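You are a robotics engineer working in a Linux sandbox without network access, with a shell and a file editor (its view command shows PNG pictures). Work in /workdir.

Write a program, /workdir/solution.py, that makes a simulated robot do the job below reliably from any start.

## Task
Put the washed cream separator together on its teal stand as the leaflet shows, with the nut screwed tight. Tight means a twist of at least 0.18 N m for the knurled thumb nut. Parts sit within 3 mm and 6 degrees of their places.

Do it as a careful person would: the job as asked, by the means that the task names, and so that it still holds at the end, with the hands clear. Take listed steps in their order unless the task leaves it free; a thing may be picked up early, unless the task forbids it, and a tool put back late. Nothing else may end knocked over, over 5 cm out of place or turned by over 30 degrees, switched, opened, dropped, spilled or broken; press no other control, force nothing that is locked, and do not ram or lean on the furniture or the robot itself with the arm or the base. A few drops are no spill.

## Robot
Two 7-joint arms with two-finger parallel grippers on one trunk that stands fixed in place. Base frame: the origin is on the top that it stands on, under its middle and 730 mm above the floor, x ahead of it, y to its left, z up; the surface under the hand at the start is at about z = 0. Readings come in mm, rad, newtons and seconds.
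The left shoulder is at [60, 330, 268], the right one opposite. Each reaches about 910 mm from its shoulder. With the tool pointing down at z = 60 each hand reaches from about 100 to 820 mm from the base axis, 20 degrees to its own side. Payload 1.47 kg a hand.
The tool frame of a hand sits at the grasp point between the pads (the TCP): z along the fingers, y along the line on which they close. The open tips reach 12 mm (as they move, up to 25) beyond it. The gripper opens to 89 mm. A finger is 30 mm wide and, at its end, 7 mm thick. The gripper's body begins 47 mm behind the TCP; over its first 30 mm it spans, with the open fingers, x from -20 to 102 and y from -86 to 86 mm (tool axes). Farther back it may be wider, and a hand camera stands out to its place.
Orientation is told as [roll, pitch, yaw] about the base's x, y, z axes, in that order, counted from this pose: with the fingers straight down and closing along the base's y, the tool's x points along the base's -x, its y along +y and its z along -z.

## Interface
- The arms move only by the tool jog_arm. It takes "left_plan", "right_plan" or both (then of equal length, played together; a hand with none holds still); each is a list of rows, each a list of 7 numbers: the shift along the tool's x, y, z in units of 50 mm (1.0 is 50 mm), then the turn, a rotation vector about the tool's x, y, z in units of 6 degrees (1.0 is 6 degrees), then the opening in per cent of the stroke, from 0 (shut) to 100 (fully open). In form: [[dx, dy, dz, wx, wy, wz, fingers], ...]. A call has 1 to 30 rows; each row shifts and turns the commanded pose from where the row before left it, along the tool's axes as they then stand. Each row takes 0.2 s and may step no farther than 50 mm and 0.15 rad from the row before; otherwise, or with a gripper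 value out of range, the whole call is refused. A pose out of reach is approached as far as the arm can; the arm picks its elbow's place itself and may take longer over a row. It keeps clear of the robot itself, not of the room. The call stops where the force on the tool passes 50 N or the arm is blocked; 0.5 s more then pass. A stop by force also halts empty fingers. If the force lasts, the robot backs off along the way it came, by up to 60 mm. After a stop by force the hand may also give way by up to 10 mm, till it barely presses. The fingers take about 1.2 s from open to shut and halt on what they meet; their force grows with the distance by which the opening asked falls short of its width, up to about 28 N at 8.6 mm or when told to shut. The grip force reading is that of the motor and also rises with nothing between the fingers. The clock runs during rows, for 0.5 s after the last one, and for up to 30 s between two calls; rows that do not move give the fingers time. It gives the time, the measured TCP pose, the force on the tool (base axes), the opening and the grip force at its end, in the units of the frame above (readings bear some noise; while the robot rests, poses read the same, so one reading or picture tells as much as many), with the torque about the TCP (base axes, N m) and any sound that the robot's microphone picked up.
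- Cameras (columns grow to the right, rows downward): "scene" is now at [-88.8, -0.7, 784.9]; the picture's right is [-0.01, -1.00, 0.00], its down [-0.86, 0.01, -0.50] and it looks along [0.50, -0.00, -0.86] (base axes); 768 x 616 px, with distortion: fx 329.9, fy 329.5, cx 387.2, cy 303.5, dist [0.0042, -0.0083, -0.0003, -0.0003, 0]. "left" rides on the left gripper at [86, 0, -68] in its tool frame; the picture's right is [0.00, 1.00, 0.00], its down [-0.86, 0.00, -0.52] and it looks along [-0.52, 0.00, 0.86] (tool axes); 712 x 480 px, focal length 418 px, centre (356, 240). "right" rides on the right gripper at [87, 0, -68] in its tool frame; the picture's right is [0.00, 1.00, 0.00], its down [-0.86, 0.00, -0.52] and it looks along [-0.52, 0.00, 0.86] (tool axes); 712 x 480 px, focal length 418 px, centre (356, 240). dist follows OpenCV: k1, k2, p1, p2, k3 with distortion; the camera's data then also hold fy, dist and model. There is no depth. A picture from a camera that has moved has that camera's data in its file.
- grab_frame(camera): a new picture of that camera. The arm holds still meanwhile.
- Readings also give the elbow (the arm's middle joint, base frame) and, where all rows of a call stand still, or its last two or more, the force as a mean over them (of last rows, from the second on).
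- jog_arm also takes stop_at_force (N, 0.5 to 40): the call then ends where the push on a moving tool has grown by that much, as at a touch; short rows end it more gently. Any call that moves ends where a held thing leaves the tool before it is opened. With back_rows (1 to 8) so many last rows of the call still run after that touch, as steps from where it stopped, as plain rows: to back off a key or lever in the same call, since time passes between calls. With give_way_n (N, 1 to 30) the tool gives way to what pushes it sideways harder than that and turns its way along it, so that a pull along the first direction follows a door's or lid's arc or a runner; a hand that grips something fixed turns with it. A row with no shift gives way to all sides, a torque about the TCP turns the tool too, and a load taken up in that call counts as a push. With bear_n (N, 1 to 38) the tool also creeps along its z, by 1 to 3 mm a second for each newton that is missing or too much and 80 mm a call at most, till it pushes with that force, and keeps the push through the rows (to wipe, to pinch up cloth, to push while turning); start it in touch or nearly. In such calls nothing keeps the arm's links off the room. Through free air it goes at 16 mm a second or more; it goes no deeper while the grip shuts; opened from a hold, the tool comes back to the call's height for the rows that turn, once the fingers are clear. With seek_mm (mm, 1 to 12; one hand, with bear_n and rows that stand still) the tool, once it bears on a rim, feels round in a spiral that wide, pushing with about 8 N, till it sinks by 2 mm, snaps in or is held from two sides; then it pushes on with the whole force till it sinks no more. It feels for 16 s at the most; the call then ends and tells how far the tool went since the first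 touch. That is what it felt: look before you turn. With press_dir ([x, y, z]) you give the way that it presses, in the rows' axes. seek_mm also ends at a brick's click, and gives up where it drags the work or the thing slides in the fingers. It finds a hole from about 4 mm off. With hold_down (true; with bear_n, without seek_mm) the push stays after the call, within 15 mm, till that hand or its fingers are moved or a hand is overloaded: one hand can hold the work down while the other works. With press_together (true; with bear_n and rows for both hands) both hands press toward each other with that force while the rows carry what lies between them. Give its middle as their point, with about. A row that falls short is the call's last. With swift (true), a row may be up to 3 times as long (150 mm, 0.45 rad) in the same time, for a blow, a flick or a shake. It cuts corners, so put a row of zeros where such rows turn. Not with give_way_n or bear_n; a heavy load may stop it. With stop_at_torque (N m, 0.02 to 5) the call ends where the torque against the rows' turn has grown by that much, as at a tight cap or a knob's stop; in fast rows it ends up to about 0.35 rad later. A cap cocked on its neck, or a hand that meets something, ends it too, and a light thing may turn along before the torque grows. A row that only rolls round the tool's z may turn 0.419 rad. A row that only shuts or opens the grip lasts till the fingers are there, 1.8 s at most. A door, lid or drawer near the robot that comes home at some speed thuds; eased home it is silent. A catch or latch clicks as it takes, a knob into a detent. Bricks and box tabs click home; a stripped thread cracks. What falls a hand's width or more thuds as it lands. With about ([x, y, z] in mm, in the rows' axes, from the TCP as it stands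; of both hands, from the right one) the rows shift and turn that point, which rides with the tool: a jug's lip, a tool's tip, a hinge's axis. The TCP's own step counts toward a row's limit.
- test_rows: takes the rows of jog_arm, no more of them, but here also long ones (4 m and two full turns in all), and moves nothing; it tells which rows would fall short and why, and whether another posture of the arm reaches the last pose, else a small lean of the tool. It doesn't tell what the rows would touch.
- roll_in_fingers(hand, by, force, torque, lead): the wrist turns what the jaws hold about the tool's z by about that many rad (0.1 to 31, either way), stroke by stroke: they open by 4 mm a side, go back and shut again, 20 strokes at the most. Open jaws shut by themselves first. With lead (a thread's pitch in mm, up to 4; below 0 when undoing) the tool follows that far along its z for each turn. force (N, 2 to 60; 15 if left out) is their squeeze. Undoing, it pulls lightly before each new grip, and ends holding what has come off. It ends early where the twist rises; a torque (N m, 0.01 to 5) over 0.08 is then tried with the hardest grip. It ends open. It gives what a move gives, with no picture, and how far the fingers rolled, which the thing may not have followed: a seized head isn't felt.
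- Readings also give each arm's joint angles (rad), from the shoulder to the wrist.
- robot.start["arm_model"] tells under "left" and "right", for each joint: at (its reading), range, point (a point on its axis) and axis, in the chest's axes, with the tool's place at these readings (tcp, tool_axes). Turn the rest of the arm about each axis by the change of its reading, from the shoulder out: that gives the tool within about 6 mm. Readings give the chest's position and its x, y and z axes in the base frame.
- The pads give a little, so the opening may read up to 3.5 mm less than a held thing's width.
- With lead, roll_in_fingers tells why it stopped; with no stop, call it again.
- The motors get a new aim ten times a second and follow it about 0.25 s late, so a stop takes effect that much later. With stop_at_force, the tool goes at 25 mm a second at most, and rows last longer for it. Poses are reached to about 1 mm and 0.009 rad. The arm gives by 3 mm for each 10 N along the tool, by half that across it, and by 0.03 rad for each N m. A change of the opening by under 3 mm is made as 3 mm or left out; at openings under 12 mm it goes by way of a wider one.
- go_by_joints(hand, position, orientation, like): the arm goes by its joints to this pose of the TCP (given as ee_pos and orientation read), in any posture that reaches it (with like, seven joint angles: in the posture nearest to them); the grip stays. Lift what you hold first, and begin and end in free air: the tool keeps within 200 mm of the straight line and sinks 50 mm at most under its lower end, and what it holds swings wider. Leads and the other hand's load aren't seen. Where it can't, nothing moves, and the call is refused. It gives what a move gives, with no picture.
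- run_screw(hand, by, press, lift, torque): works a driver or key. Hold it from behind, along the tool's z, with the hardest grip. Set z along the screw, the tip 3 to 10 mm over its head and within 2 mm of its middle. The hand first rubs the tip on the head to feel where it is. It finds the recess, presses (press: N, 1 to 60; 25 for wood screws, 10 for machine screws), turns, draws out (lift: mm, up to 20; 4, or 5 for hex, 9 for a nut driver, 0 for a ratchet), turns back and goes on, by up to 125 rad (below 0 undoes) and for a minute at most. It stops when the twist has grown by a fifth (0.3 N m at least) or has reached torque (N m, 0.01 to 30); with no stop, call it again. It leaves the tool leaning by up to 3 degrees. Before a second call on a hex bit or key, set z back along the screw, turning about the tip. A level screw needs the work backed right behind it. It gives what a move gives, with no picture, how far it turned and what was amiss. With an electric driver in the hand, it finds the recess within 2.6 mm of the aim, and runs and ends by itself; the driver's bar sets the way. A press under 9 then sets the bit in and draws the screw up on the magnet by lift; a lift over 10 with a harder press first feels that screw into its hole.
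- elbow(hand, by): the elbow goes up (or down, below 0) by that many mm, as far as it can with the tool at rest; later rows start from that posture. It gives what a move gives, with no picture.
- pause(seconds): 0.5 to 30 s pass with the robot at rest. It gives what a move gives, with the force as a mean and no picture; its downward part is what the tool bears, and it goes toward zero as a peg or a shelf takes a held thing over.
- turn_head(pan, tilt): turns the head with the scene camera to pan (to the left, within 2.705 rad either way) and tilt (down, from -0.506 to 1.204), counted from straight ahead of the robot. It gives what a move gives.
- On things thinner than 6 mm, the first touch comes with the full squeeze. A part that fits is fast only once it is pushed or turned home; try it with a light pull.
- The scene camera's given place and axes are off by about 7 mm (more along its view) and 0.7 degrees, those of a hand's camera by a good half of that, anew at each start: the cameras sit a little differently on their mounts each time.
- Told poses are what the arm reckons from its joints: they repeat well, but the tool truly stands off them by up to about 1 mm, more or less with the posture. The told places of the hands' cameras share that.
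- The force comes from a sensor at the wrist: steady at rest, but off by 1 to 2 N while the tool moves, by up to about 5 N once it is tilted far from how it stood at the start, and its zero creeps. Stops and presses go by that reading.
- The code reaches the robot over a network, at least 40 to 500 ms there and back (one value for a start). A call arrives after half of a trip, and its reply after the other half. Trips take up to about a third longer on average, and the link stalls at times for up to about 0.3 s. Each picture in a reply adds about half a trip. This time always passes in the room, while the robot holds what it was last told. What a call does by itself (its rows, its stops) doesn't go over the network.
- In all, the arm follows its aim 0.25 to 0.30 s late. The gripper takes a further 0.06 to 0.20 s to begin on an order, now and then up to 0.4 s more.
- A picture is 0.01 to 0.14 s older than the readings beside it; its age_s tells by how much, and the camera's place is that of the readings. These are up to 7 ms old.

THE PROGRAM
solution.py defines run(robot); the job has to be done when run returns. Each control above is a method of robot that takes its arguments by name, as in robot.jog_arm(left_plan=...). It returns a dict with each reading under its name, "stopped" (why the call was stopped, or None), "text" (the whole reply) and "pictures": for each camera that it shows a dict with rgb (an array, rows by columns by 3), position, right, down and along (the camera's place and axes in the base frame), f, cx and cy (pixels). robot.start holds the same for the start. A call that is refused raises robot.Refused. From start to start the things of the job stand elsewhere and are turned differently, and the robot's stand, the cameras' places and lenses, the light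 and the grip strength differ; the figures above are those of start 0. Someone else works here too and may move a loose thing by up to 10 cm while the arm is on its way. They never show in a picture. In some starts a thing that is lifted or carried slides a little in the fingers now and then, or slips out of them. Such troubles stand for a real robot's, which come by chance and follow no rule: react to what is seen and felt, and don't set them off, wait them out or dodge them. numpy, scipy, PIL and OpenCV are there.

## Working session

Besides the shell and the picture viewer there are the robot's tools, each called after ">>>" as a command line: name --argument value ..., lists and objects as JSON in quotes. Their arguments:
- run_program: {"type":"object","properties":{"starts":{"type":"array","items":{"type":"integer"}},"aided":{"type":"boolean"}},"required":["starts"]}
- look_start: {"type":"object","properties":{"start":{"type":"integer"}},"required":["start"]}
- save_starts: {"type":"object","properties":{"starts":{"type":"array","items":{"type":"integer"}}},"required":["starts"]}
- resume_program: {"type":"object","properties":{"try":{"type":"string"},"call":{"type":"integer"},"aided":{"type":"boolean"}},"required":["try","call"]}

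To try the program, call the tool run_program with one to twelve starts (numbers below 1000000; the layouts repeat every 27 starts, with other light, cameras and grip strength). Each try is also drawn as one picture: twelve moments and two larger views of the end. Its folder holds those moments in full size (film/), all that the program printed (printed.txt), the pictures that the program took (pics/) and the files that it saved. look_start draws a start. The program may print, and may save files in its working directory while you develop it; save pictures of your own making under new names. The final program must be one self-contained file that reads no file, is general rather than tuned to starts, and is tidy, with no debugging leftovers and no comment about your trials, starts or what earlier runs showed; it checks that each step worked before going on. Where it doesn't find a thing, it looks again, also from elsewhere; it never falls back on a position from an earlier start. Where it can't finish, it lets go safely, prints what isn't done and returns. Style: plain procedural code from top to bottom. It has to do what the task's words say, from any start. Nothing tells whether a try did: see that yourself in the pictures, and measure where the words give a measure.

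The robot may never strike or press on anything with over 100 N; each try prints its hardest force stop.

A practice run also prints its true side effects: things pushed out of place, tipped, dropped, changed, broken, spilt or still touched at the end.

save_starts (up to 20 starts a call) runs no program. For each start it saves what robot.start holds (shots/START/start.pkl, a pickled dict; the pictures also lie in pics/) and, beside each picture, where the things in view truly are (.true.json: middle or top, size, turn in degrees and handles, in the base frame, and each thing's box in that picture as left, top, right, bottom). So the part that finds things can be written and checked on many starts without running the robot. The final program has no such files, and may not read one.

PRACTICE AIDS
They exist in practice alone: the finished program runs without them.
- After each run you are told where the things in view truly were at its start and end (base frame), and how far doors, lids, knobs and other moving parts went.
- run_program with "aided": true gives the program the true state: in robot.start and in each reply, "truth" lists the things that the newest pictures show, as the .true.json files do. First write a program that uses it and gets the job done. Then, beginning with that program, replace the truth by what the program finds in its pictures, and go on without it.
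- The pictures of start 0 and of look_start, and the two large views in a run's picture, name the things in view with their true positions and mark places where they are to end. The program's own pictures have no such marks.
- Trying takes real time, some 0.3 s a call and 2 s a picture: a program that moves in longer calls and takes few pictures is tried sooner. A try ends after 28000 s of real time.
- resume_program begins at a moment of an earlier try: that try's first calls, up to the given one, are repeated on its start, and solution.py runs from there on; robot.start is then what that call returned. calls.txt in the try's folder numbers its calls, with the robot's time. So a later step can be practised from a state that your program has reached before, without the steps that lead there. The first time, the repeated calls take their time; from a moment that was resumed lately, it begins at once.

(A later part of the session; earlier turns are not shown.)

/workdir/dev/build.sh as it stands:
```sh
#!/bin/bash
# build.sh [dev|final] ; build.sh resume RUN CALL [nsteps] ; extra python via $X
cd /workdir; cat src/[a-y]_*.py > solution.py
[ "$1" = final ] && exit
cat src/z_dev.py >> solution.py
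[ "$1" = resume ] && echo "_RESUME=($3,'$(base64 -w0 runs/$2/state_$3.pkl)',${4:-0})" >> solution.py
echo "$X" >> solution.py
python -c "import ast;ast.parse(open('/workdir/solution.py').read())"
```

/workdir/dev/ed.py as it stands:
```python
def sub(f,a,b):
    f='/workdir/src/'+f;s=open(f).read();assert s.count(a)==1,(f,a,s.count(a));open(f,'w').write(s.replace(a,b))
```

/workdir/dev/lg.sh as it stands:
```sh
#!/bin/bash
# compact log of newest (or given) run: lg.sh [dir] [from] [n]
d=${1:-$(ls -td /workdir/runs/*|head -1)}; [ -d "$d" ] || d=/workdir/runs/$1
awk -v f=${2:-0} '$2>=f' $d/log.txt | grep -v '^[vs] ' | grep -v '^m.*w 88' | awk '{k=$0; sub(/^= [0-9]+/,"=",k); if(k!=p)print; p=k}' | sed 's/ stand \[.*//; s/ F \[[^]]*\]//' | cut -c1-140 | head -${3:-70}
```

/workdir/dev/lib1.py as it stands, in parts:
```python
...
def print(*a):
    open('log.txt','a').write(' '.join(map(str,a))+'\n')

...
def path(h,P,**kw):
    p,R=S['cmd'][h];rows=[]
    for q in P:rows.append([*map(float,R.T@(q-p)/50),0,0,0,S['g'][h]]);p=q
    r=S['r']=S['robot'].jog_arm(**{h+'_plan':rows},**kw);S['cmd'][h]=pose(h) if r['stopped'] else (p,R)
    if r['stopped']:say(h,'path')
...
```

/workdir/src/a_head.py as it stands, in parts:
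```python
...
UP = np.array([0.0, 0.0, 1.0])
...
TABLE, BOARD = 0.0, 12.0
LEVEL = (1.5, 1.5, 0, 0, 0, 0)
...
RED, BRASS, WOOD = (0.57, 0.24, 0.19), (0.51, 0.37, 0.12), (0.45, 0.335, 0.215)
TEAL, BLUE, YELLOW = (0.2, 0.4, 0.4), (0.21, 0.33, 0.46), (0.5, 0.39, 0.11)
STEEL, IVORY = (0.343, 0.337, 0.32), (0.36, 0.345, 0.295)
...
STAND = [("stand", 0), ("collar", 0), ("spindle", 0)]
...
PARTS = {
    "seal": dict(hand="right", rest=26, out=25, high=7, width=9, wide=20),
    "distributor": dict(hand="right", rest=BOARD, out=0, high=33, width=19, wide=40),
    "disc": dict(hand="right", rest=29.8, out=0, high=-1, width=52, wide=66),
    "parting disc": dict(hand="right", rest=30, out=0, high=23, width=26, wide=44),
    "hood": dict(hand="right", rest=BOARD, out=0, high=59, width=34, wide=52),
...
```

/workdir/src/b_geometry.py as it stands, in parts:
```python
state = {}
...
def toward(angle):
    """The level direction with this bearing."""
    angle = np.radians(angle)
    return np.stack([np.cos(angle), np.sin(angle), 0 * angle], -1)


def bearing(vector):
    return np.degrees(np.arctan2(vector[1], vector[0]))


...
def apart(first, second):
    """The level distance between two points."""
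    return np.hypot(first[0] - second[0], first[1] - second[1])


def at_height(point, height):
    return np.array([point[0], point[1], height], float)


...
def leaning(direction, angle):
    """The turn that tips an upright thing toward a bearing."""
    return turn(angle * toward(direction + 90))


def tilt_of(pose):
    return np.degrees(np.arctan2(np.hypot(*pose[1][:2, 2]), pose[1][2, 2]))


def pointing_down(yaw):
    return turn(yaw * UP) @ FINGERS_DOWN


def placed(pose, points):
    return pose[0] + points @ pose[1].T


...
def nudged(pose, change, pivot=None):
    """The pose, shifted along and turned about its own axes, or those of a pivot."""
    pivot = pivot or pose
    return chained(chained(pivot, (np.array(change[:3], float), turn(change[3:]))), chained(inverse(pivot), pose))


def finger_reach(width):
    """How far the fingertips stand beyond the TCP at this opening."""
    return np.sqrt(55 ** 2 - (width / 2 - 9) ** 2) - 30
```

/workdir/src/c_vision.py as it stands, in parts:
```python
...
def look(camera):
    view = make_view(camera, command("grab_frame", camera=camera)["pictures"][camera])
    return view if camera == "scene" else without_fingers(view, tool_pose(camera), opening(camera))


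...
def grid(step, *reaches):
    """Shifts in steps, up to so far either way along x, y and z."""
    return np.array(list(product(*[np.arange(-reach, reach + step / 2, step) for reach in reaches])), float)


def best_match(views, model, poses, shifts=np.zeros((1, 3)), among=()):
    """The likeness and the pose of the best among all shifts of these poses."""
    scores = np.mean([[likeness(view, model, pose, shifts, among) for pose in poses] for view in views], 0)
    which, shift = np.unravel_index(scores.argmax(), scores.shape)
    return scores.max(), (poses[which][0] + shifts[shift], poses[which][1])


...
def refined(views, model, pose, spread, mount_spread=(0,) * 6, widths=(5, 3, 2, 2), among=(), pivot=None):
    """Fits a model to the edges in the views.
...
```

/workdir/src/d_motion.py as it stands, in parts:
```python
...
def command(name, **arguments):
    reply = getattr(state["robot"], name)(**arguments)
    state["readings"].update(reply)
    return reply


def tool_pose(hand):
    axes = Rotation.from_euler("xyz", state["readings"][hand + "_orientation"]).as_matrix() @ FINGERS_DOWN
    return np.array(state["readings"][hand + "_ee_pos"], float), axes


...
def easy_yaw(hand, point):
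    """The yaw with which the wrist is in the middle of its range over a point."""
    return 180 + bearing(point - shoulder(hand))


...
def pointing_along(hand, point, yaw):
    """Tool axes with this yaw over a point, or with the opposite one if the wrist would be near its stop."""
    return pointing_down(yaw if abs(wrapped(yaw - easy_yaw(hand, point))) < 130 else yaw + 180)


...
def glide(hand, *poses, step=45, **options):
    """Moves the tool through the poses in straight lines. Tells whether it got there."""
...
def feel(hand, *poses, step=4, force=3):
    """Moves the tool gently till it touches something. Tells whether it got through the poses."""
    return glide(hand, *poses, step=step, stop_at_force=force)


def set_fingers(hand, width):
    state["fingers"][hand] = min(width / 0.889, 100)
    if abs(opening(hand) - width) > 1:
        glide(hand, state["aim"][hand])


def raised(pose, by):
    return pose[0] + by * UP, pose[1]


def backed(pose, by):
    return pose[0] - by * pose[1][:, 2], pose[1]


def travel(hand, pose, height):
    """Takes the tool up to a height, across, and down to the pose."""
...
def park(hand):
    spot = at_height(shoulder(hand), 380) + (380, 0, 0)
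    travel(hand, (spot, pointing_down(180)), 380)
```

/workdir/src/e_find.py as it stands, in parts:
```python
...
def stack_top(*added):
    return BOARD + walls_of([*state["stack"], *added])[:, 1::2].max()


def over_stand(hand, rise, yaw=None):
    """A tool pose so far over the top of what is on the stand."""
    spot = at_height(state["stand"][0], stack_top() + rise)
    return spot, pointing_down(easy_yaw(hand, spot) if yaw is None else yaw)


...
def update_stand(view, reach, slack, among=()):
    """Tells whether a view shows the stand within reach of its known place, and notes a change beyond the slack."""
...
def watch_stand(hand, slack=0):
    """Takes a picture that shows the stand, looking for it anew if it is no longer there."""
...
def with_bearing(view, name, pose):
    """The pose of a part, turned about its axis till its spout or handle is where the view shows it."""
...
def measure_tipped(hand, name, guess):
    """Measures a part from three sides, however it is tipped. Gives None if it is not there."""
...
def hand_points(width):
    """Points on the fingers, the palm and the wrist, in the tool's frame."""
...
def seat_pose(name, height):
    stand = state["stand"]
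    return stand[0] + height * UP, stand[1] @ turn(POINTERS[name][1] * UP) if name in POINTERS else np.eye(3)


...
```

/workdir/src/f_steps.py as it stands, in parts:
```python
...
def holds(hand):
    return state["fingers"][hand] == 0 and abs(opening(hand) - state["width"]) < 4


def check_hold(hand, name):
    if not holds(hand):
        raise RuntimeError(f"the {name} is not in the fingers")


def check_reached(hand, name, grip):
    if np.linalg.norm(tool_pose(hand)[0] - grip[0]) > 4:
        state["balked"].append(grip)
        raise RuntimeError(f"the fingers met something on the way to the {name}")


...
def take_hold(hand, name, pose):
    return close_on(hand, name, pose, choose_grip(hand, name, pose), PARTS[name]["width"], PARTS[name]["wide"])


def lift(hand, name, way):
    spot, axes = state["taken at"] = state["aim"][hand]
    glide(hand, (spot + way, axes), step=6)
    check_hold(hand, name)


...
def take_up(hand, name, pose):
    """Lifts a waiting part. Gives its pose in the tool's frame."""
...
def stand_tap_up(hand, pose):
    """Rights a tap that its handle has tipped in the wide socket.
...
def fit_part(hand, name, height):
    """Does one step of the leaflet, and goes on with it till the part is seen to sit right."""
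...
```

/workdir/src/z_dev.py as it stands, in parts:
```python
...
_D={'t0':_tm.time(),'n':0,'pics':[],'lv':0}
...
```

```bash
cd /workdir && cat dev/ed.py && cat > dev/e.py <<'E'
import sys;sys.path.insert(0,'dev')
from ed import sub
sub('a_head','''    "spindle": [(32, 79), (32.2, 87.7), (23, 88), (23.1, 90.8), (5.9, 90.8), (5.9, 157), (5.2, 167), (0, 167)],
''','''    "bowl base": [(32, 79), (32.2, 87.7), (23, 88), (23.1, 90.8), (5.9, 90.8)],
    "spindle": [(5.9, 90.8), (5.9, 157), (5.2, 167), (0, 167)],
''')
sub('a_head','''HUES = {"stand": TEAL, "collar": IVORY, "spindle": STEEL, "switch": STEEL, "rocker": RED, "seal": RED, "peg": WOOD,
        "cross": WOOD, "distributor": IVORY, "disc": STEEL, "parting disc": BRASS, "hood": STEEL, "nut": BRASS,
        "skim pan": BLUE, "skim spout": BLUE, "cream pan": YELLOW, "cream spout": YELLOW,
''','''HUES = {"stand": TEAL, "collar": IVORY, "bowl base": STEEL, "spindle": STEEL, "switch": STEEL, "rocker": RED,
        "seal": RED, "peg": WOOD, "cross": WOOD, "distributor": IVORY, "disc": STEEL, "parting disc": BRASS,
        "hood": STEEL, "nut": BRASS, "skim pan": BLUE, "skim spout": BLUE, "cream pan": YELLOW, "cream spout": YELLOW,
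''')
sub('a_head','("collar", 0), ("spindle", 0)]','("collar", 0), ("bowl base", 0), ("spindle", 0)]')
sub('f_steps','''    tips_open, tips_shut = [placed(grip, hand_points(gap))[:, 2].min() - min(pose[0][2], BOARD)
                            for gap in (wide, width)]
''','''    floor = pose[0][2] if name == "seal" and tilt_of(pose) < 3 else min(pose[0][2], BOARD)
    tips_open, tips_shut = [placed(grip, hand_points(gap))[:, 2].min() - floor for gap in (wide, width)]
''')
sub('f_steps','''    """Threads the seal over the spindle aslant, so that the held side lands first, beside the step."""
    side = easy_yaw(hand, state["stand"][0]) - 80
    axes = leaning(side, 28) @ pointing_down(side + 90)
    offset = (height + 1) * UP + 27.8 * toward(side) - axes @ (hold[0][0], -2.4, 24)
    travel(hand, raised((state["stand"][0] + offset, axes), 105), stack_top() + 70)
    check_hold(hand, name)
    if not update_stand(look(hand), 8, slack=2):
        return False
    seated = state["stand"][0] + offset, axes
    feel(hand, raised(seated, 10), force=2)
''','''    """Carries the seal level and threads it on aslant, so that the held side lands first, beside the step."""
    side = easy_yaw(hand, state["stand"][0]) - 80
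    spot, axes = nudged(over_stand(hand, 12, side + 90), (*-hold[0], 0, 0, 0))
    glide(hand, (at_height((2 * state["aim"][hand][0] + spot) / 3, spot[2]), axes), (spot, axes), step=30)
    check_hold(hand, name)
    if not update_stand(look(hand), 8, slack=2):
        return False
    axes = leaning(side, 28) @ axes
    seated = state["stand"][0] + (height + 1) * UP + 27.8 * toward(side) - axes @ (hold[0][0], -2.4, 24), axes
    glide(hand, raised(seated, 55))
    feel(hand, raised(seated, 10), force=2)
    if not holds(hand):
        return True
''')
sub('f_steps','''        pose = with_bearing(view, name, pose)
    return pose if score > 0.35 else None
''','''        pose = with_bearing(view, name, pose)
    if score > 0.35:
        return pose
    return stray_seal(view, height) if name == "seal" else None
''')
sub('f_steps','''def inspect(hand, name, height):''','''def stray_seal(view, height):
    """The pose of a seal that lies on top of the stand, off its seat, or None."""
    score, pose = best_match([view], [("seal", 0)], [seat_pose("seal", height + 2)], grid(1, 48, 48, 0))
    return refined([view], [("seal", 0)], pose, LEVEL) if score > 0.12 else None


def inspect(hand, name, height):''')
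sub('f_steps','''def reseat(hand, name, height, pose):
    """Grips a part that sits badly, eases it up, straightens it and lowers it again."""
    if name in ("seal", "nut"):
        raise LookupError(f"the {name} does not sit right")
''','''def draw_seal_in(hand, height, pose):
    """Centres a seal that lies round the spindle: two corners of the fingertips draw it over the step from inside."""
    way = bearing(state["stand"][0] - pose[0])
    axes = leaning(way, 40) @ pointing_along(hand, pose[0], way)
    corner = min((axes @ (edge, 0, finger_reach(22)) for edge in (-15, 15)), key=lambda point: point[2])
    first, last = [(state["stand"][0] + (height + 3) * UP + out * toward(way) - corner, axes) for out in (-8, 18)]
    travel(hand, backed(first, 120), stack_top() + 70)
    set_fingers(hand, 22)
    feel(hand, backed(first, 10), step=5)
    feel(hand, backed(first, -6), step=1, force=2)
    glide(hand, raised(tool_pose(hand), 0.5))
    feel(hand, (at_height(last[0], state["aim"][hand][0][2]), axes), step=1.5)
    glide(hand, backed(last, 100), step=15)


def reseat_seal(hand, height, pose):
    if apart(pose[0], state["stand"][0]) < 27:
        draw_seal_in(hand, height, pose)
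    else:
        hold = take_hold(hand, "seal", pose)
        lift(hand, "seal", pose[0] - state["stand"][0])
        put_in_place(hand, "seal", height, hold)


def reseat(hand, name, height, pose):
    """Grips a part that sits badly, eases it up, straightens it and lowers it again."""
    if name == "nut":
        raise LookupError("the nut does not sit right")
''')
sub('f_steps','''    hold = take_up(hand, name, pose)
    put = {"seal": put_seal_on, "nut": screw_nut_on}.get(name, put_on)
    for _ in range(3):
        if put(hand, name, height, hold):
            return
        spot, axes = over_stand(hand, PARTS[name]["high"] + 70)
        travel(hand, (spot + 80 * axes[:, 0], axes), spot[2])
        watch_stand(hand, slack=3)
    raise RuntimeError(f"the {name} did not go on")
''','''    put_in_place(hand, name, height, take_up(hand, name, pose))
''')
sub('f_steps','''    raise LookupError("the nut did not get tight")
''','''    raise LookupError("the nut did not get tight")


def put_in_place(hand, name, height, hold):
    """Puts a held part on, looking at the stand anew whenever it does not go on."""
    put = {"seal": put_seal_on, "nut": screw_nut_on}.get(name, put_on)
    for _ in range(3):
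        if put(hand, name, height, hold):
            return
        spot, axes = over_stand(hand, PARTS[name]["high"] + 70)
        travel(hand, (spot + 80 * axes[:, 0], axes), spot[2])
        watch_stand(hand, slack=3)
    raise RuntimeError(f"the {name} did not go on")
''')
sub('f_steps','''    """Fetches a part and puts it on, looking at the stand anew whenever it does not go on.

    A missing part may have slipped into its place.
    """
''','''    """Fetches a part and puts it on. A missing part may have slipped onto the stand."""
''')
sub('f_steps','''                stand_tap_up(hand, pose)
            else:''','''                stand_tap_up(hand, pose)
            elif name == "seal":
                reseat_seal(hand, height, pose)
            else:''')
E
python dev/e.py; ls runs/077_start5015/state_* runs/077_start5023/state_*; sed -n 76,83p runs/076_start5015/calls.txt
cat > dev/x_seal.py <<'E'
_loc=locate
_first=[1]
def locate(hand,name):
    if _first and _first.pop():return None
    return _loc(hand,name)
def assemble():
    fit_part("right","seal",88)
E
X="$(cat dev/x_seal.py)" dev/build.sh resume 077_start5015 $(ls runs/077_start5015/state_* | sed 's/.*_//;s/.pkl//' | sort -n | head -1)
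```

```text
def sub(f,a,b):
    f='/workdir/src/'+f;s=open(f).read();assert s.count(a)==1,(f,a,s.count(a));open(f,'w').write(s.replace(a,b))
runs/077_start5015/state_20.pkl
runs/077_start5023/state_20.pkl
76 199.6 s grab_frame
77 231.2 s go_by_joints
78 231.4 s grab_frame
79 233.2 s jog_arm
80 234.6 s jog_arm
81 235.6 s go_by_joints
82 237.0 s jog_arm
83 238.6 s go_by_jointsTraceback (most recent call last):
  File "/workdir/dev/e.py", line 3, in <module>
    sub('a_head','''    "spindle": [(32, 79), (32.2, 87.7), (23, 88), (23.1, 90.8), (5.9, 90.8), (5.9, 157), (5.2, 167), (0, 167)],
    ~~~^^^^^^^^^^^^^^^^^^^^^^^^^^^^^^^^^^^^^^^^^^^^^^^^^^^^^^^^^^^^^^^^^^^^^^^^^^^^^^^^^^^^^^^^^^^^^^^^^^^^^^^^^^^^^^^^^^^^^^^^^^^^
    ''','''    "bowl base": [(32, 79), (32.2, 87.7), (23, 88), (23.1, 90.8), (5.9, 90.8)],
    ^^^^^^^^^^^^^^^^^^^^^^^^^^^^^^^^^^^^^^^^^^^^^^^^^^^^^^^^^^^^^^^^^^^^^^^^^^^^^^^^^^^^^^
        "spindle": [(5.9, 90.8), (5.9, 157), (5.2, 167), (0, 167)],
        ^^^^^^^^^^^^^^^^^^^^^^^^^^^^^^^^^^^^^^^^^^^^^^^^^^^^^^^^^^^
    ''')
    ^^^^
  File "/workdir/dev/ed.py", line 2, in sub
    f='/workdir/src/'+f;s=open(f).read();assert s.count(a)==1,(f,a,s.count(a));open(f,'w').write(s.replace(a,b))
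                          ~~~~^^^
FileNotFoundError: [Errno 2] No such file or directory: '/workdir/src/a_head'
```

```bash
cd /workdir && sed -i "s#f='/workdir/src/'+f;#f='/workdir/src/'+f+('' if f.endswith('.py') else '.py');#" dev/ed.py && python dev/e.py && cat > dev/x_seal.py <<'E'
_loc=locate
_first=[1]
def locate(hand,name):
    if _first and _first.pop():return None
    return _loc(hand,name)
def assemble():
    state["stack"]=list(STAND)
    fit_part("right","seal",88)
E
X="$(cat dev/x_seal.py)" dev/build.sh resume 077_start5015 20
```

```text
(no output)
```

>>> resume_program --try "076_start5015" --call 56 --aided true

```text
start 5015: the program ran to its end; ended at 201 s after 43 calls; force stops 0; side effects: none; picture: runs/080_start5015/film.png
truly, at the start (base frame, mm): separator stand middle [432.0, -80.0, 96.0], turned 137.0 degrees; rubber bowl seal middle [644.0, -73.0, 28.0], turned 137.0 degrees; milk distributor middle [709.0, -133.0, 35.0], turned 137.0 degrees; cone disc middle [773.0, -193.0, 36.0], turned 137.0 degrees; cone disc middle [837.0, -253.0, 36.0], turned 137.0 degrees; cone disc middle [573.0, -150.0, 36.0], turned 137.0 degrees; cone disc middle [637.0, -210.0, 36.0], turned 137.0 degrees; cone disc middle [701.0, -270.0, 36.0], turned 137.0 degrees; cone disc middle [501.0, -226.0, 36.0], turned 137.0 degrees; cone disc middle [565.0, -286.0, 36.0], turned 137.0 degrees; cone disc middle [630.0, -346.0, 36.0], turned 137.0 degrees; brass parting disc middle [694.0, -406.0, 44.0], turned 137.0 degrees; bowl hood middle [766.0, -330.0, 45.0], turned 137.0 degrees; skim milk pan middle [260.0, 6.0, 41.0], turned -43.0 degrees; cream pan middle [372.0, 107.0, 30.0], turned -23.0 degrees; float chamber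 middle [250.0, 296.0, 32.0], turned 137.0 degrees
truly, at the end (base frame, mm): separator stand middle [433.0, -76.0, 96.0], turned 141.0 degrees; rubber bowl seal middle [432.0, -76.0, 102.0], turned -49.0 degrees; milk distributor middle [709.0, -133.0, 35.0], turned 137.0 degrees; cone disc middle [773.0, -193.0, 36.0], turned 137.0 degrees; cone disc middle [837.0, -253.0, 36.0], turned 137.0 degrees; cone disc middle [573.0, -150.0, 36.0], turned 137.0 degrees; cone disc middle [637.0, -210.0, 36.0], turned 137.0 degrees; cone disc middle [701.0, -270.0, 36.0], turned 137.0 degrees; cone disc middle [501.0, -226.0, 36.0], turned 137.0 degrees; cone disc middle [565.0, -286.0, 36.0], turned 137.0 degrees; cone disc middle [630.0, -346.0, 36.0], turned 137.0 degrees; brass parting disc middle [694.0, -406.0, 44.0], turned 137.0 degrees; bowl hood middle [766.0, -330.0, 45.0], turned 137.0 degrees; skim milk pan middle [260.0, 6.0, 41.0], turned -43.0 degrees; cream pan middle [372.0, 107.0, 30.0], turned -23.0 degrees; float chamber middle [250.0, 296.0, 32.0], turned 137.0 degrees
```

```bash
cd /workdir && dev/lg.sh; X="$(cat dev/x_seal.py)" dev/build.sh resume 077_start5023 20
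```

```text
# 20 seal 88 clock 119.70 wall 109 cpu 0
= 22 seal [449, -90, 104] z[102, 107] t1 y-56
* 22 inspect <16.2 -10.4 2.0 t0.0 y0.0> 0.00
= 24 seal [449, -90, 104] z[102, 107] t1 y-56
* 24 inspect <16.1 -10.4 2.0 t0.0 y0.0> 0.00
x 24 sits_right False
m 28 jog_ <370.6 -39.9 223.5 t40.2 y147.1> w 21.40 0.00
m 29 jog_ <429.6 -78.4 139.1 t40.2 y147.1> w 21.40 0.10
t 30 jog_ <435.8 -81.6 132.0 t40.2 y147.1> w 21.40 0.10 stopped in row 13 (right hand): TOUCH
m 31 jog_ <435.4 -81.3 133.0 t40.2 y147.1> w 21.40 0.00
t 32 jog_ <426.7 -75.5 132.8 t40.2 y147.2> w 21.40 0.10 stopped in row 10 (right hand): TOUCH
m 33 jog_ <359.8 -31.9 208.9 t40.1 y147.1> w 21.40 0.10
m 34 jog_ <360.0 -32.4 224.4 t40.1 y147.1> w 21.40 0.10
m 35 go_b <465.8 -111.0 224.4 t0.1 y136.2> w 21.40 0.00
= 37 seal [443, -87, 103] z[95, 110] t9 y-55
* 37 inspect <8.1 -4.8 0.0 t0.0 y0.0> 0.54
x 37 sits_right False
m 41 jog_ <369.6 -42.0 223.4 t40.0 y149.3> w 22.20 0.00
m 42 jog_ <430.5 -78.6 139.4 t40.0 y149.2> w 21.80 0.00
t 43 jog_ <436.7 -81.7 132.1 t40.0 y149.3> w 21.80 0.10 stopped in row 13 (right hand): TOUCH
m 44 jog_ <436.7 -81.7 132.1 t40.0 y149.3> w 21.80 0.20
t 45 jog_ <421.5 -72.5 132.2 t40.0 y149.3> w 21.80 0.00 stopped in row 15 (right hand): TOUCH
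m 46 jog_ <358.6 -35.9 208.2 t40.0 y149.3> w 22.20 0.00
m 47 jog_ <358.1 -35.6 223.6 t39.9 y149.3> w 22.20 0.00
m 48 go_b <467.3 -110.0 224.6 t0.1 y138.7> w 22.20 0.00
= 50 seal [425, -75, 103] z[98, 109] t5 y-49
* 50 inspect <-7.0 0.4 0.0 t0.0 y0.0> 0.55
x 50 sits_right False
m 54 jog_ <506.6 -79.4 223.3 t40.0 y177.1> w 21.40 0.00
m 55 jog_ <436.3 -75.2 139.3 t40.0 y177.1> w 21.40 0.10
t 56 jog_ <429.7 -75.4 132.2 t40.0 y177.1> w 21.40 0.10 stopped in row 13 (right hand): TOUCH
m 57 jog_ <430.1 -75.3 133.1 t40.0 y177.1> w 21.40 0.10
m 58 jog_ <454.9 -76.4 132.5 t40.0 y177.1> w 21.40 0.00
m 59 jog_ <519.8 -80.4 208.2 t39.9 y177.1> w 21.40 0.00
m 60 jog_ <519.5 -80.5 223.5 t40.0 y177.1> w 21.40 0.00
m 61 go_b <478.0 -73.3 224.1 t0.2 y-177.1> w 21.40 0.00
= 63 seal [432, -76, 102] z[100, 103] t0 y-49
* 63 inspect <-0.5 0.5 0.0 t0.0 y0.0> 0.76
x 63 sits_right True
d 63 fit_part
# 63 END left 19 clock 201.20 wall 199 cpu 1
```

>>> resume_program --try "076_start5023" --call 56 --aided true

```text
start 5023: the program ran to its end; ended at 195 s after 30 calls; force stops 0; side effects: none; picture: runs/081_start5023/film.png
truly, at the start (base frame, mm): separator stand middle [424.0, -71.0, 96.0], turned 135.0 degrees; rubber bowl seal middle [636.0, -71.0, 28.0], turned 135.0 degrees; milk distributor middle [699.0, -133.0, 35.0], turned 135.0 degrees; cone disc middle [761.0, -195.0, 36.0], turned 135.0 degrees; cone disc middle [823.0, -257.0, 36.0], turned 135.0 degrees; cone disc middle [562.0, -145.0, 36.0], turned 135.0 degrees; cone disc middle [624.0, -207.0, 36.0], turned 135.0 degrees; cone disc middle [687.0, -269.0, 36.0], turned 135.0 degrees; cone disc middle [488.0, -219.0, 36.0], turned 135.0 degrees; cone disc middle [550.0, -281.0,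 36.0], turned 135.0 degrees; cone disc middle [612.0, -344.0, 36.0], turned 135.0 degrees; brass parting disc middle [675.0, -406.0, 44.0], turned 135.0 degrees; bowl hood middle [749.0, -332.0, 45.0], turned 135.0 degrees; skim milk pan middle [255.0, 21.0, 41.0], turned -45.0 degrees; cream pan middle [370.0, 118.0, 30.0], turned -25.0 degrees; float chamber middle [255.0, 311.0, 32.0], turned 135.0 degrees
truly, at the end (base frame, mm): separator stand middle [424.0, -71.0, 96.0], turned 135.0 degrees; rubber bowl seal middle [423.0, -70.0, 102.0], turned -165.0 degrees; milk distributor middle [699.0, -133.0, 35.0], turned 135.0 degrees; cone disc middle [761.0, -195.0, 36.0], turned 135.0 degrees; cone disc middle [823.0, -257.0, 36.0], turned 135.0 degrees; cone disc middle [562.0, -145.0, 36.0], turned 135.0 degrees; cone disc middle [624.0, -207.0, 36.0], turned 135.0 degrees; cone disc middle [687.0, -269.0, 36.0], turned 135.0 degrees; cone disc middle [488.0, -219.0, 36.0], turned 135.0 degrees; cone disc middle [550.0, -281.0, 36.0], turned 135.0 degrees; cone disc middle [612.0, -344.0, 36.0], turned 135.0 degrees; brass parting disc middle [675.0, -406.0, 44.0], turned 135.0 degrees; bowl hood middle [749.0, -332.0, 45.0], turned 135.0 degrees; skim milk pan middle [255.0, 21.0, 41.0], turned -45.0 degrees; cream pan middle [370.0, 118.0, 30.0], turned -25.0 degrees; float chamber middle [255.0, 311.0, 32.0], turned 135.0 degrees
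```

```bash
cd /workdir && dev/lg.sh
```

```text
# 20 seal 88 clock 130.30 wall 17 cpu 0
= 22 seal [419, -66, 103] z[99, 108] t5 y-168
* 22 inspect <-5.9 4.6 0.0 t0.0 y0.0> 0.68
= 24 seal [419, -66, 103] z[99, 108] t5 y-168
* 24 inspect <-5.8 4.4 0.0 t0.0 y0.0> 0.65
x 24 sits_right False
m 28 jog_ <483.3 -115.7 224.0 t40.0 y-36.9> w 22.10 0.00
m 29 jog_ <426.8 -73.3 139.9 t40.0 y-36.9> w 22.10 0.10
t 30 jog_ <421.6 -69.0 131.9 t40.0 y-36.9> w 22.10 0.10 stopped in row 14 (right hand): TOUCH
m 31 jog_ <421.9 -69.1 132.6 t40.0 y-37.0> w 22.10 0.10
t 32 jog_ <434.8 -78.5 132.3 t40.1 y-37.0> w 21.60 0.00 stopped in row 14 (right hand): TOUCH
m 33 jog_ <494.0 -123.1 207.8 t40.0 y-37.0> w 22.10 0.10
m 34 jog_ <493.8 -123.0 223.6 t40.0 y-37.0> w 22.10 0.00
m 35 go_b <384.5 -51.0 224.8 t0.2 y-27.0> w 22.10 0.10
= 37 seal [421, -66, 103] z[99, 108] t4 y-166
* 37 inspect <-3.7 5.3 0.0 t0.0 y0.0> 0.63
x 37 sits_right False
m 41 jog_ <465.7 -131.8 222.9 t40.0 y-55.3> w 22.30 0.10
m 42 jog_ <425.7 -73.0 139.0 t40.0 y-55.3> w 22.30 0.00
t 43 jog_ <422.3 -68.0 131.7 t40.0 y-55.3> w 22.30 0.10 stopped in row 13 (right hand): TOUCH
m 44 jog_ <422.4 -68.0 131.7 t40.0 y-55.3> w 22.30 0.00
m 45 jog_ <437.1 -89.8 132.0 t40.0 y-55.3> w 22.30 0.10
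m 46 jog_ <473.2 -141.8 208.0 t40.0 y-55.4> w 22.30 0.00
m 47 jog_ <473.4 -141.6 224.2 t39.9 y-55.3> w 22.30 0.00
m 48 go_b <392.0 -40.3 223.9 t0.2 y-44.6> w 22.30 0.10
= 50 seal [423, -70, 102] z[100, 103] t0 y-165
* 50 inspect <-0.1 0.1 0.0 t0.0 y0.0> 0.91
x 50 sits_right True
d 50 fit_part
# 50 END left 19 clock 194.20 wall 87 cpu 1
```

```bash
cd /workdir && cp src/f_steps.py dev/f_steps_draw.py && cp dev/src_bak8/a_head.py dev/src_bak8/f_steps.py src/ && cat > dev/e.py <<'E'
import sys;sys.path.insert(0,'dev')
from ed import sub
sub('f_steps','''    """Threads the seal over the spindle aslant, so that the held side lands first, beside the step."""
    side = easy_yaw(hand, state["stand"][0]) - 80
    axes = leaning(side, 28) @ pointing_down(side + 90)
    offset = (height + 1) * UP + 27.8 * toward(side) - axes @ (hold[0][0], -2.4, 24)
    travel(hand, raised((state["stand"][0] + offset, axes), 105), stack_top() + 70)
    check_hold(hand, name)
    if not update_stand(look(hand), 8, slack=2):
        return False
    seated = state["stand"][0] + offset, axes
    feel(hand, raised(seated, 10), force=2)
''','''    """Carries the seal level and threads it on aslant, so that the held side lands first, beside the step."""
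    side = easy_yaw(hand, state["stand"][0]) - 80
    spot, axes = nudged(over_stand(hand, 12, side + 90), (*-hold[0], 0, 0, 0))
    glide(hand, (at_height((2 * state["aim"][hand][0] + spot) / 3, spot[2]), axes), (spot, axes), step=30)
    check_hold(hand, name)
    if not update_stand(look(hand), 8, slack=2):
        return False
    axes = leaning(side, 28) @ axes
    seated = state["stand"][0] + (height + 1) * UP + 27.8 * toward(side) - axes @ (hold[0][0], -2.4, 24), axes
    glide(hand, raised(seated, 55))
    feel(hand, raised(seated, 10), force=2)
    if not holds(hand):
        return True
''')
sub('f_steps','''        pose = with_bearing(view, name, pose)
    return pose if score > 0.35 else None
''','''        pose = with_bearing(view, name, pose)
    if score > 0.35:
        return pose
    return stray_seal(view, height) if name == "seal" else None
''')
sub('f_steps','''def inspect(hand, name, height):''','''def stray_seal(view, height):
    """The pose of a seal that lies on top of the stand, off its seat, or None."""
    score, pose = best_match([view], [("seal", 0)], [seat_pose("seal", height + 2)], grid(1, 48, 48, 0))
    return refined([view], [("seal", 0)], pose, LEVEL) if score > 0.12 else None


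def inspect(hand, name, height):''')
sub('f_steps','''def unpeg_seal(hand, pose):
    """Lifts the seal off its peg with a touch of both fingers and lays it on the board. Gives its pose there."""
''','''def nudge_seal(hand, way):
    """Takes the seal along a short way of tool poses with a mere touch of both fingers, so that it stays round."""
    set_fingers(hand, 68)
    if not feel(hand, way[0]):
        glide(hand, raised(state["aim"][hand], 2))
    check_reached(hand, "seal", way[0])
    for width in np.arange(57.7, 55.5, -0.4):
        set_fingers(hand, 63)
        set_fingers(hand, width)
        if state["readings"][hand + "_grasp_force"] > 1:
            break
    glide(hand, *way[1:])
    set_fingers(hand, 68)
    glide(hand, raised(way[-1], 75))


def unpeg_seal(hand, pose):
    """Lifts the seal off its peg and lays it on the board. Gives its pose there."""
''')
sub('f_steps','''    set_fingers(hand, 68)
    travel(hand, raised(way[0], 60), 130)
    if not feel(hand, way[0]):
        raise RuntimeError("the fingers met something on the way to the seal")
    for width in np.arange(57.7, 55.5, -0.4):
        set_fingers(hand, 63)
        set_fingers(hand, width)
        if state["readings"][hand + "_grasp_force"] > 1:
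            break
    glide(hand, *way[1:])
    set_fingers(hand, 68)
    glide(hand, raised(way[-1], 75))
''','''    travel(hand, raised(way[0], 60), 130)
    nudge_seal(hand, way)
''')
sub('f_steps','''def reseat(hand, name, height, pose):
    """Grips a part that sits badly, eases it up, straightens it and lowers it again."""
    if name in ("seal", "nut"):
        raise LookupError(f"the {name} does not sit right")
''','''def centre_seal(hand, height, pose):
    """Brings a seal that lies on top of the stand to its seat, with the hand leaning clear of the spindle."""
    seat = seat_pose("seal", height)[0]
    side, rise = bearing(pose[0] - seat), 3 if apart(pose[0], seat) < 27 else 90
    axes = leaning(side, 40) @ pointing_along(hand, seat, side)
    corner = min((axes @ (edge, 0, finger_reach(57)) for edge in (-15, 15)), key=lambda point: point[2])
    spots = [pose[0], at_height(pose[0], seat[2] + rise), seat + rise * UP, seat + 2 * UP]
    way = [(spot - corner, axes) for spot in spots]
    travel(hand, raised(way[0], 95), stack_top() + 50)
    nudge_seal(hand, way)


def reseat(hand, name, height, pose):
    """Grips a part that sits badly, eases it up, straightens it and lowers it again."""
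    if name == "nut":
        raise LookupError("the nut does not sit right")
''')
sub('f_steps','''                stand_tap_up(hand, pose)
            else:''','''                stand_tap_up(hand, pose)
            elif name == "seal":
                centre_seal(hand, height, pose)
            else:''')
E
python dev/e.py; sed -i 's/nudge_seal/shift_seal/' src/f_steps.py; X="$(cat dev/x_seal.py)" dev/build.sh resume 077_start5015 20
```

```text
(no output)
```

>>> resume_program --try "076_start5015" --call 56 --aided true

```text
start 5015: the program ran to its end; ended at 151 s after 22 calls; force stops 0; side effects: none; picture: runs/082_start5015/film.png
truly, at the start (base frame, mm): separator stand middle [432.0, -80.0, 96.0], turned 137.0 degrees; rubber bowl seal middle [644.0, -73.0, 28.0], turned 137.0 degrees; milk distributor middle [709.0, -133.0, 35.0], turned 137.0 degrees; cone disc middle [773.0, -193.0, 36.0], turned 137.0 degrees; cone disc middle [837.0, -253.0, 36.0], turned 137.0 degrees; cone disc middle [573.0, -150.0, 36.0], turned 137.0 degrees; cone disc middle [637.0, -210.0, 36.0], turned 137.0 degrees; cone disc middle [701.0, -270.0, 36.0], turned 137.0 degrees; cone disc middle [501.0, -226.0, 36.0], turned 137.0 degrees; cone disc middle [565.0, -286.0, 36.0], turned 137.0 degrees; cone disc middle [630.0, -346.0, 36.0], turned 137.0 degrees; brass parting disc middle [694.0, -406.0, 44.0], turned 137.0 degrees; bowl hood middle [766.0, -330.0, 45.0], turned 137.0 degrees; skim milk pan middle [260.0, 6.0, 41.0], turned -43.0 degrees; cream pan middle [372.0, 107.0, 30.0], turned -23.0 degrees; float chamber middle [250.0, 296.0, 32.0], turned 137.0 degrees
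truly, at the end (base frame, mm): separator stand middle [432.0, -80.0, 96.0], turned 137.0 degrees; rubber bowl seal middle [433.0, -80.0, 102.0], turned -57.0 degrees; milk distributor middle [709.0, -133.0, 35.0], turned 137.0 degrees; cone disc middle [773.0, -193.0, 36.0], turned 137.0 degrees; cone disc middle [573.0, -150.0, 36.0], turned 137.0 degrees; cone disc middle [637.0, -210.0, 36.0], turned 137.0 degrees; cone disc middle [701.0, -270.0, 36.0], turned 137.0 degrees; cone disc middle [501.0, -226.0, 36.0], turned 137.0 degrees; cone disc middle [565.0, -286.0, 36.0], turned 137.0 degrees; cone disc middle [630.0, -346.0, 36.0], turned 137.0 degrees; brass parting disc middle [694.0, -406.0, 44.0], turned 137.0 degrees; bowl hood middle [766.0, -330.0, 45.0], turned 137.0 degrees; skim milk pan middle [260.0, 6.0, 41.0], turned -43.0 degrees; cream pan middle [372.0, 107.0, 30.0], turned -23.0 degrees; float chamber middle [250.0, 296.0, 32.0], turned 137.0 degrees; milk float middle [494.0, 95.0, 20.0], turned 137.0 degrees
```

```bash
cd /workdir && dev/lg.sh
```

```text
# 20 seal 88 clock 119.70 wall 0 cpu 0
= 22 seal [449, -90, 104] z[102, 107] t1 y-56
* 22 inspect <16.2 -10.5 2.0 t0.0 y0.0> 0.00
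= 24 seal [449, -90, 104] z[102, 107] t1 y-56
* 24 inspect <16.1 -10.4 2.0 t0.0 y0.0> 0.00
x 24 sits_right False
m 28 jog_ <450.3 -91.3 222.7 t40.1 y-33.0> w 67.90 0.00
m 29 jog_ <449.9 -91.1 129.1 t40.1 y-33.0> w 67.90 0.00
m 30 jog_ <450.0 -91.1 129.1 t40.1 y-33.0> w 62.80 0.10
m 31 jog_ <450.0 -91.1 129.1 t40.1 y-33.0> w 58.50 0.40
m 32 jog_ <450.0 -91.1 129.0 t40.1 y-33.0> w 63.20 0.10
m 33 jog_ <450.0 -91.1 129.0 t40.1 y-33.0> w 57.70 0.20
m 34 jog_ <449.9 -91.1 129.0 t40.1 y-33.0> w 63.20 0.10
m 35 jog_ <449.9 -91.1 128.9 t40.1 y-33.0> w 58.10 1.20
m 36 jog_ <433.9 -80.3 129.6 t40.1 y-33.1> w 58.90 5.90
m 37 jog_ <434.0 -80.3 129.6 t40.1 y-33.1> w 68.20 0.10
m 38 jog_ <433.6 -80.7 204.2 t40.0 y-33.1> w 68.20 0.20
m 39 jog_ <433.3 -80.7 225.4 t40.0 y-33.1> w 68.20 0.10
m 40 go_b <394.3 -55.8 223.9 t0.2 y-32.6> w 68.20 0.00
= 42 seal [433, -80, 102] z[100, 103] t0 y-57
* 42 inspect <0.7 0.3 0.0 t0.0 y0.0> 0.82
x 42 sits_right True
d 42 fit_part
# 42 END left 19 clock 150.70 wall 32 cpu 1
```

```bash
cd /workdir && cat > dev/x_seal.py <<'E'
_loc=locate
_skip=[]
def locate(hand,name):
    if _skip and _skip.pop():return None
    return _loc(hand,name)
def _tr():
    for cam in ('right','scene'):
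        T=command('grab_frame',camera=cam).get('truth',[])
        s=[t for t in T if 'seal' in t['name']];b=[t for t in T if 'stand' in t['name']]
        if s and b:return np.subtract(s[0]['centre'],b[0]['centre'])[:2].tolist(),s[0]['foot_top_z'],s[0].get('tilt'),b[0]['centre'][:2]
        park('right')
def _displace(d,a,drop):
    hand='right';seat=seat_pose("seal",88)[0];side=a
    axes = leaning(side, 40) @ pointing_along(hand, seat, side)
    corner = min((axes @ (edge, 0, finger_reach(57)) for edge in (-15, 15)), key=lambda point: point[2])
    rise=91 if drop or d>25 else 5
    to=seat+d*toward(a)
    way=[(s-corner,axes) for s in (seat+0*UP,seat+rise*UP,to+rise*UP,to+(rise if drop else 4)*UP)]
    travel(hand, raised(way[0], 95), stack_top() + 50);shift_seal(hand,way)
def assemble():
    _skip.append(1);fit_part("right","seal",88)
    for c in _CASES:
        _displace(*c);t=_tr();n=_D['n']
        if t and t[1][0]>70:_skip.append(1)
        try:fit_part("right","seal",88)
        finally:print(c,'call',n,t,'->',_D['n']-n,_tr())
E
X="$(cat dev/x_seal.py)
_CASES=[(3.5,20,0),(6,100,0),(10,200,0),(14,270,0),(17,160,0),(37,60,0),(42,220,0),(5,0,1),(15,300,1),(23,30,1),(28,10,1),(33,20,1),(40,15,1)]" dev/build.sh resume 077_start5015 20
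```

```text
(no output)
```

>>> resume_program --try "076_start5015" --call 56 --aided true

```text
start 5015: the program ran to its end; ended at 525 s after 294 calls; force stops 0; side effects: none; picture: runs/083_start5015/film.png
truly, at the start (base frame, mm): separator stand middle [432.0, -80.0, 96.0], turned 137.0 degrees; rubber bowl seal middle [644.0, -73.0, 28.0], turned 137.0 degrees; milk distributor middle [709.0, -133.0, 35.0], turned 137.0 degrees; cone disc middle [773.0, -193.0, 36.0], turned 137.0 degrees; cone disc middle [837.0, -253.0, 36.0], turned 137.0 degrees; cone disc middle [573.0, -150.0, 36.0], turned 137.0 degrees; cone disc middle [637.0, -210.0, 36.0], turned 137.0 degrees; cone disc middle [701.0, -270.0, 36.0], turned 137.0 degrees; cone disc middle [501.0, -226.0, 36.0], turned 137.0 degrees; cone disc middle [565.0, -286.0, 36.0], turned 137.0 degrees; cone disc middle [630.0, -346.0, 36.0], turned 137.0 degrees; brass parting disc middle [694.0, -406.0, 44.0], turned 137.0 degrees; bowl hood middle [766.0, -330.0, 45.0], turned 137.0 degrees; skim milk pan middle [260.0, 6.0, 41.0], turned -43.0 degrees; cream pan middle [372.0, 107.0, 30.0], turned -23.0 degrees; float chamber middle [250.0, 296.0, 32.0], turned 137.0 degrees
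truly, at the end (base frame, mm): separator stand middle [432.0, -80.0, 96.0], turned 137.0 degrees; rubber bowl seal middle [433.0, -99.0, 102.0], turned -36.0 degrees; milk distributor middle [709.0, -133.0, 35.0], turned 137.0 degrees; cone disc middle [773.0, -193.0, 36.0], turned 137.0 degrees; cone disc middle [837.0, -253.0, 36.0], turned 137.0 degrees; cone disc middle [573.0, -150.0, 36.0], turned 137.0 degrees; cone disc middle [637.0, -210.0, 36.0], turned 137.0 degrees; cone disc middle [701.0, -270.0, 36.0], turned 137.0 degrees; cone disc middle [501.0, -226.0, 36.0], turned 137.0 degrees; cone disc middle [565.0, -286.0, 36.0], turned 137.0 degrees; cone disc middle [630.0, -346.0, 36.0], turned 137.0 degrees; brass parting disc middle [694.0, -406.0, 44.0], turned 137.0 degrees; bowl hood middle [766.0, -330.0, 45.0], turned 137.0 degrees; skim milk pan middle [260.0, 6.0, 41.0], turned -43.0 degrees; cream pan middle [372.0, 107.0, 30.0], turned -23.0 degrees; float chamber middle [250.0, 296.0, 32.0], turned 137.0 degrees
(3.5, 20, 0) call 51 ([4.0, 0.0], [99.0, 107.0], 4, [432.0, -80.0]) -> 20 ([0.0, 0.0], [100.0, 103.0], 0, [432.0, -80.0])
(6, 100, 0) call 83 ([0.0, 6.0], [99.0, 108.0], 4, [432.0, -80.0]) -> 20 ([1.0, 0.0], [100.0, 103.0], 0, [432.0, -80.0])
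(10, 200, 0) call 117 ([-9.0, -4.0], [97.0, 109.0], 7, [432.0, -80.0]) -> 38 ([1.0, 0.0], [100.0, 103.0], 0, [432.0, -80.0])
(14, 270, 0) call 169 ([1.0, -14.0], [93.0, 111.0], 11, [432.0, -80.0]) -> 144 ([1.0, -19.0], [90.0, 113.0], 14, [432.0, -80.0])
the seal could not be made to sit right
```

```bash
cd /workdir && dev/lg.sh 083_start5015 117 400 | grep -v 'w 6[23]\.' | awk '$2<137|| $2>168' | head -75 | cut -c1-110
```

```text
= 117 seal [423, -84, 103] z[97, 109] t7 y-55
# 117 seal 88 clock 256.50 wall 128 cpu 2
m 118 jog_ <421.9 -83.7 224.9 t39.9 y-159.9> w 67.50 0.10
m 119 go_b <475.5 -64.9 224.5 t0.3 y-160.2> w 67.50 0.10
= 121 seal [423, -84, 103] z[97, 109] t7 y-55
* 121 inspect <-10.9 -3.9 2.0 t0.0 y0.0> 0.26
= 123 seal [423, -84, 103] z[97, 109] t7 y-55
* 123 inspect <-10.8 -3.8 2.0 t0.0 y0.0> 0.28
x 123 sits_right False
m 127 jog_ <420.0 -83.7 222.5 t40.0 y-160.8> w 67.50 0.00
m 128 jog_ <420.7 -83.3 129.9 t40.0 y-160.8> w 67.50 0.10
m 130 jog_ <420.4 -83.5 129.6 t40.0 y-160.8> w 57.70 0.00
m 132 jog_ <420.4 -83.5 129.5 t40.0 y-160.8> w 57.70 0.00
m 134 jog_ <420.3 -83.5 129.5 t40.0 y-160.8> w 57.70 1.40
m 135 jog_ <431.0 -79.8 129.5 t40.0 y-160.8> w 56.90 0.10
m 136 jog_ <431.0 -79.8 129.5 t40.0 y-160.8> w 67.50 0.10
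= 169 seal [433, -94, 102] z[93, 111] t11 y-55
# 169 seal 88 clock 330.70 wall 195 cpu 3
m 170 jog_ <432.4 -95.4 224.5 t40.0 y-90.0> w 67.50 0.00
m 171 go_b <431.9 -34.3 223.7 t0.1 y-88.2> w 67.50 0.10
= 173 seal [433, -94, 102] z[93, 111] t11 y-55
* 173 inspect <0.3 -16.1 2.0 t0.0 y0.0> 0.18
= 175 seal [433, -94, 102] z[93, 111] t11 y-55
* 175 inspect <-0.0 -16.1 2.0 t0.0 y0.0> 0.15
x 175 sits_right False
m 179 jog_ <431.8 -99.0 222.9 t40.1 y-90.4> w 67.50 0.00
m 180 jog_ <432.1 -98.0 128.8 t40.1 y-90.4> w 67.50 0.00
m 182 jog_ <432.3 -98.1 129.0 t40.1 y-90.4> w 57.70 0.30
m 184 jog_ <432.4 -98.1 129.0 t40.1 y-90.4> w 57.70 0.00
m 186 jog_ <432.3 -98.1 129.0 t40.1 y-90.4> w 57.30 1.40
m 187 jog_ <432.3 -82.4 129.3 t40.1 y-90.4> w 56.90 0.10
m 188 jog_ <432.4 -82.3 129.3 t40.1 y-90.4> w 67.50 0.10
m 189 jog_ <431.9 -82.0 204.9 t40.0 y-90.5> w 67.50 0.10
m 190 jog_ <432.0 -82.0 224.9 t40.1 y-90.4> w 67.50 0.00
m 191 go_b <431.8 -34.9 223.4 t0.2 y-89.8> w 67.50 0.20
= 193 seal [431, -98, 102] z[87, 117] t19 y-57
* 193 inspect <-0.6 -23.3 2.0 t0.0 y0.0> 0.08
x 193 sits_right False
m 197 jog_ <431.2 -106.0 222.4 t40.0 y-91.8> w 67.50 0.20
m 198 jog_ <431.5 -105.6 129.2 t40.0 y-91.8> w 67.50 0.00
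m 200 jog_ <431.3 -105.4 128.9 t40.0 y-91.8> w 57.70 0.00
m 202 jog_ <431.3 -105.5 128.8 t40.0 y-91.8> w 57.70 0.10
m 204 jog_ <431.3 -105.5 129.7 t40.0 y-91.8> w 56.90 0.00
m 206 jog_ <431.3 -105.5 129.6 t40.0 y-91.8> w 56.90 0.00
m 208 jog_ <431.3 -105.6 129.5 t40.0 y-91.8> w 55.80 0.10
m 210 jog_ <431.3 -105.6 129.3 t40.0 y-91.8> w 55.80 0.00
m 211 jog_ <431.9 -82.0 129.3 t40.0 y-91.8> w 55.80 0.10
m 212 jog_ <431.9 -82.1 129.3 t40.0 y-91.8> w 67.50 0.00
m 213 jog_ <431.7 -82.9 204.8 t39.9 y-91.5> w 67.50 0.00
m 214 jog_ <432.1 -82.7 225.0 t40.0 y-91.5> w 67.50 0.00
m 215 go_b <432.7 -35.4 224.1 t0.1 y-91.2> w 67.50 0.10
= 217 seal [432, -98, 102] z[88, 115] t17 y-48
* 217 inspect <-1.2 -22.3 2.0 t0.0 y0.0> 0.10
x 217 sits_right False
m 221 jog_ <431.1 -105.1 222.3 t40.0 y-92.9> w 67.50 0.20
m 222 jog_ <431.4 -104.7 129.2 t40.0 y-92.9> w 67.50 0.10
m 224 jog_ <431.2 -104.7 129.0 t40.0 y-92.9> w 57.70 0.20
m 226 jog_ <431.2 -104.6 128.9 t40.0 y-92.9> w 57.70 0.10
m 228 jog_ <431.2 -104.6 128.8 t40.0 y-92.9> w 56.90 0.10
m 230 jog_ <431.2 -104.6 128.7 t40.0 y-92.9> w 56.90 0.10
m 232 jog_ <431.2 -104.6 129.6 t40.0 y-92.9> w 55.80 0.10
m 234 jog_ <431.2 -104.6 129.5 t40.0 y-92.9> w 55.80 0.10
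m 235 jog_ <432.5 -81.9 129.3 t40.0 y-92.9> w 55.80 0.20
m 236 jog_ <432.5 -82.1 129.2 t40.0 y-92.9> w 67.50 0.10
m 237 jog_ <431.8 -82.6 204.2 t39.9 y-93.0> w 67.50 0.10
m 238 jog_ <431.8 -82.4 224.9 t40.0 y-93.0> w 67.50 0.10
m 239 go_b <435.2 -35.0 223.7 t0.1 y-93.1> w 67.50 0.10
= 241 seal [433, -98, 104] z[101, 107] t3 y-37
* 241 inspect <0.8 -18.8 2.0 t0.0 y0.0> 0.30
x 241 sits_right False
m 245 jog_ <432.8 -101.1 223.0 t40.1 y-87.7> w 67.50 0.00
m 246 jog_ <432.4 -101.0 128.9 t40.1 y-87.7> w 67.50 0.20
m 248 jog_ <432.5 -101.0 129.0 t40.1 y-87.7> w 57.70 0.00
m 250 jog_ <432.4 -101.0 128.9 t40.1 y-87.7> w 57.70 0.10
m 252 jog_ <432.5 -101.0 129.7 t40.1 y-87.7> w 56.90 0.00
```

```bash
cd /workdir && cat > dev/e.py <<'E'
import sys;sys.path.insert(0,'dev')
from ed import sub
sub('f_steps','''    side, rise = bearing(pose[0] - seat), 3 if apart(pose[0], seat) < 27 else 90
''','''    pose = measure_tipped(hand, "seal", (pose[0], leaning(bearing(pose[0] - seat), 8))) or pose
    side, rise = bearing(pose[0] - seat), 15 if apart(pose[0], seat) < 27 else 90
''')
sub('f_steps','''    spots = [pose[0], at_height(pose[0], seat[2] + rise), seat + rise * UP, seat + 2 * UP]
    way = [(spot - corner, axes) for spot in spots]
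''','''    way = [(at_height(spot, seat[2] + up) - corner, axes)
           for spot, up in ((pose[0], 0), (pose[0], rise), (seat, rise), (seat, 2))]
''')
E
python dev/e.py; X="$(cat dev/x_seal.py)
_CASES=[(10,200,0),(14,270,0),(17,160,0),(12,50,0),(37,60,0),(42,220,0),(5,0,1),(15,300,1),(23,30,1),(28,10,1),(33,20,1),(40,15,1)]" dev/build.sh resume 077_start5015 20
```

```text
(no output)
```

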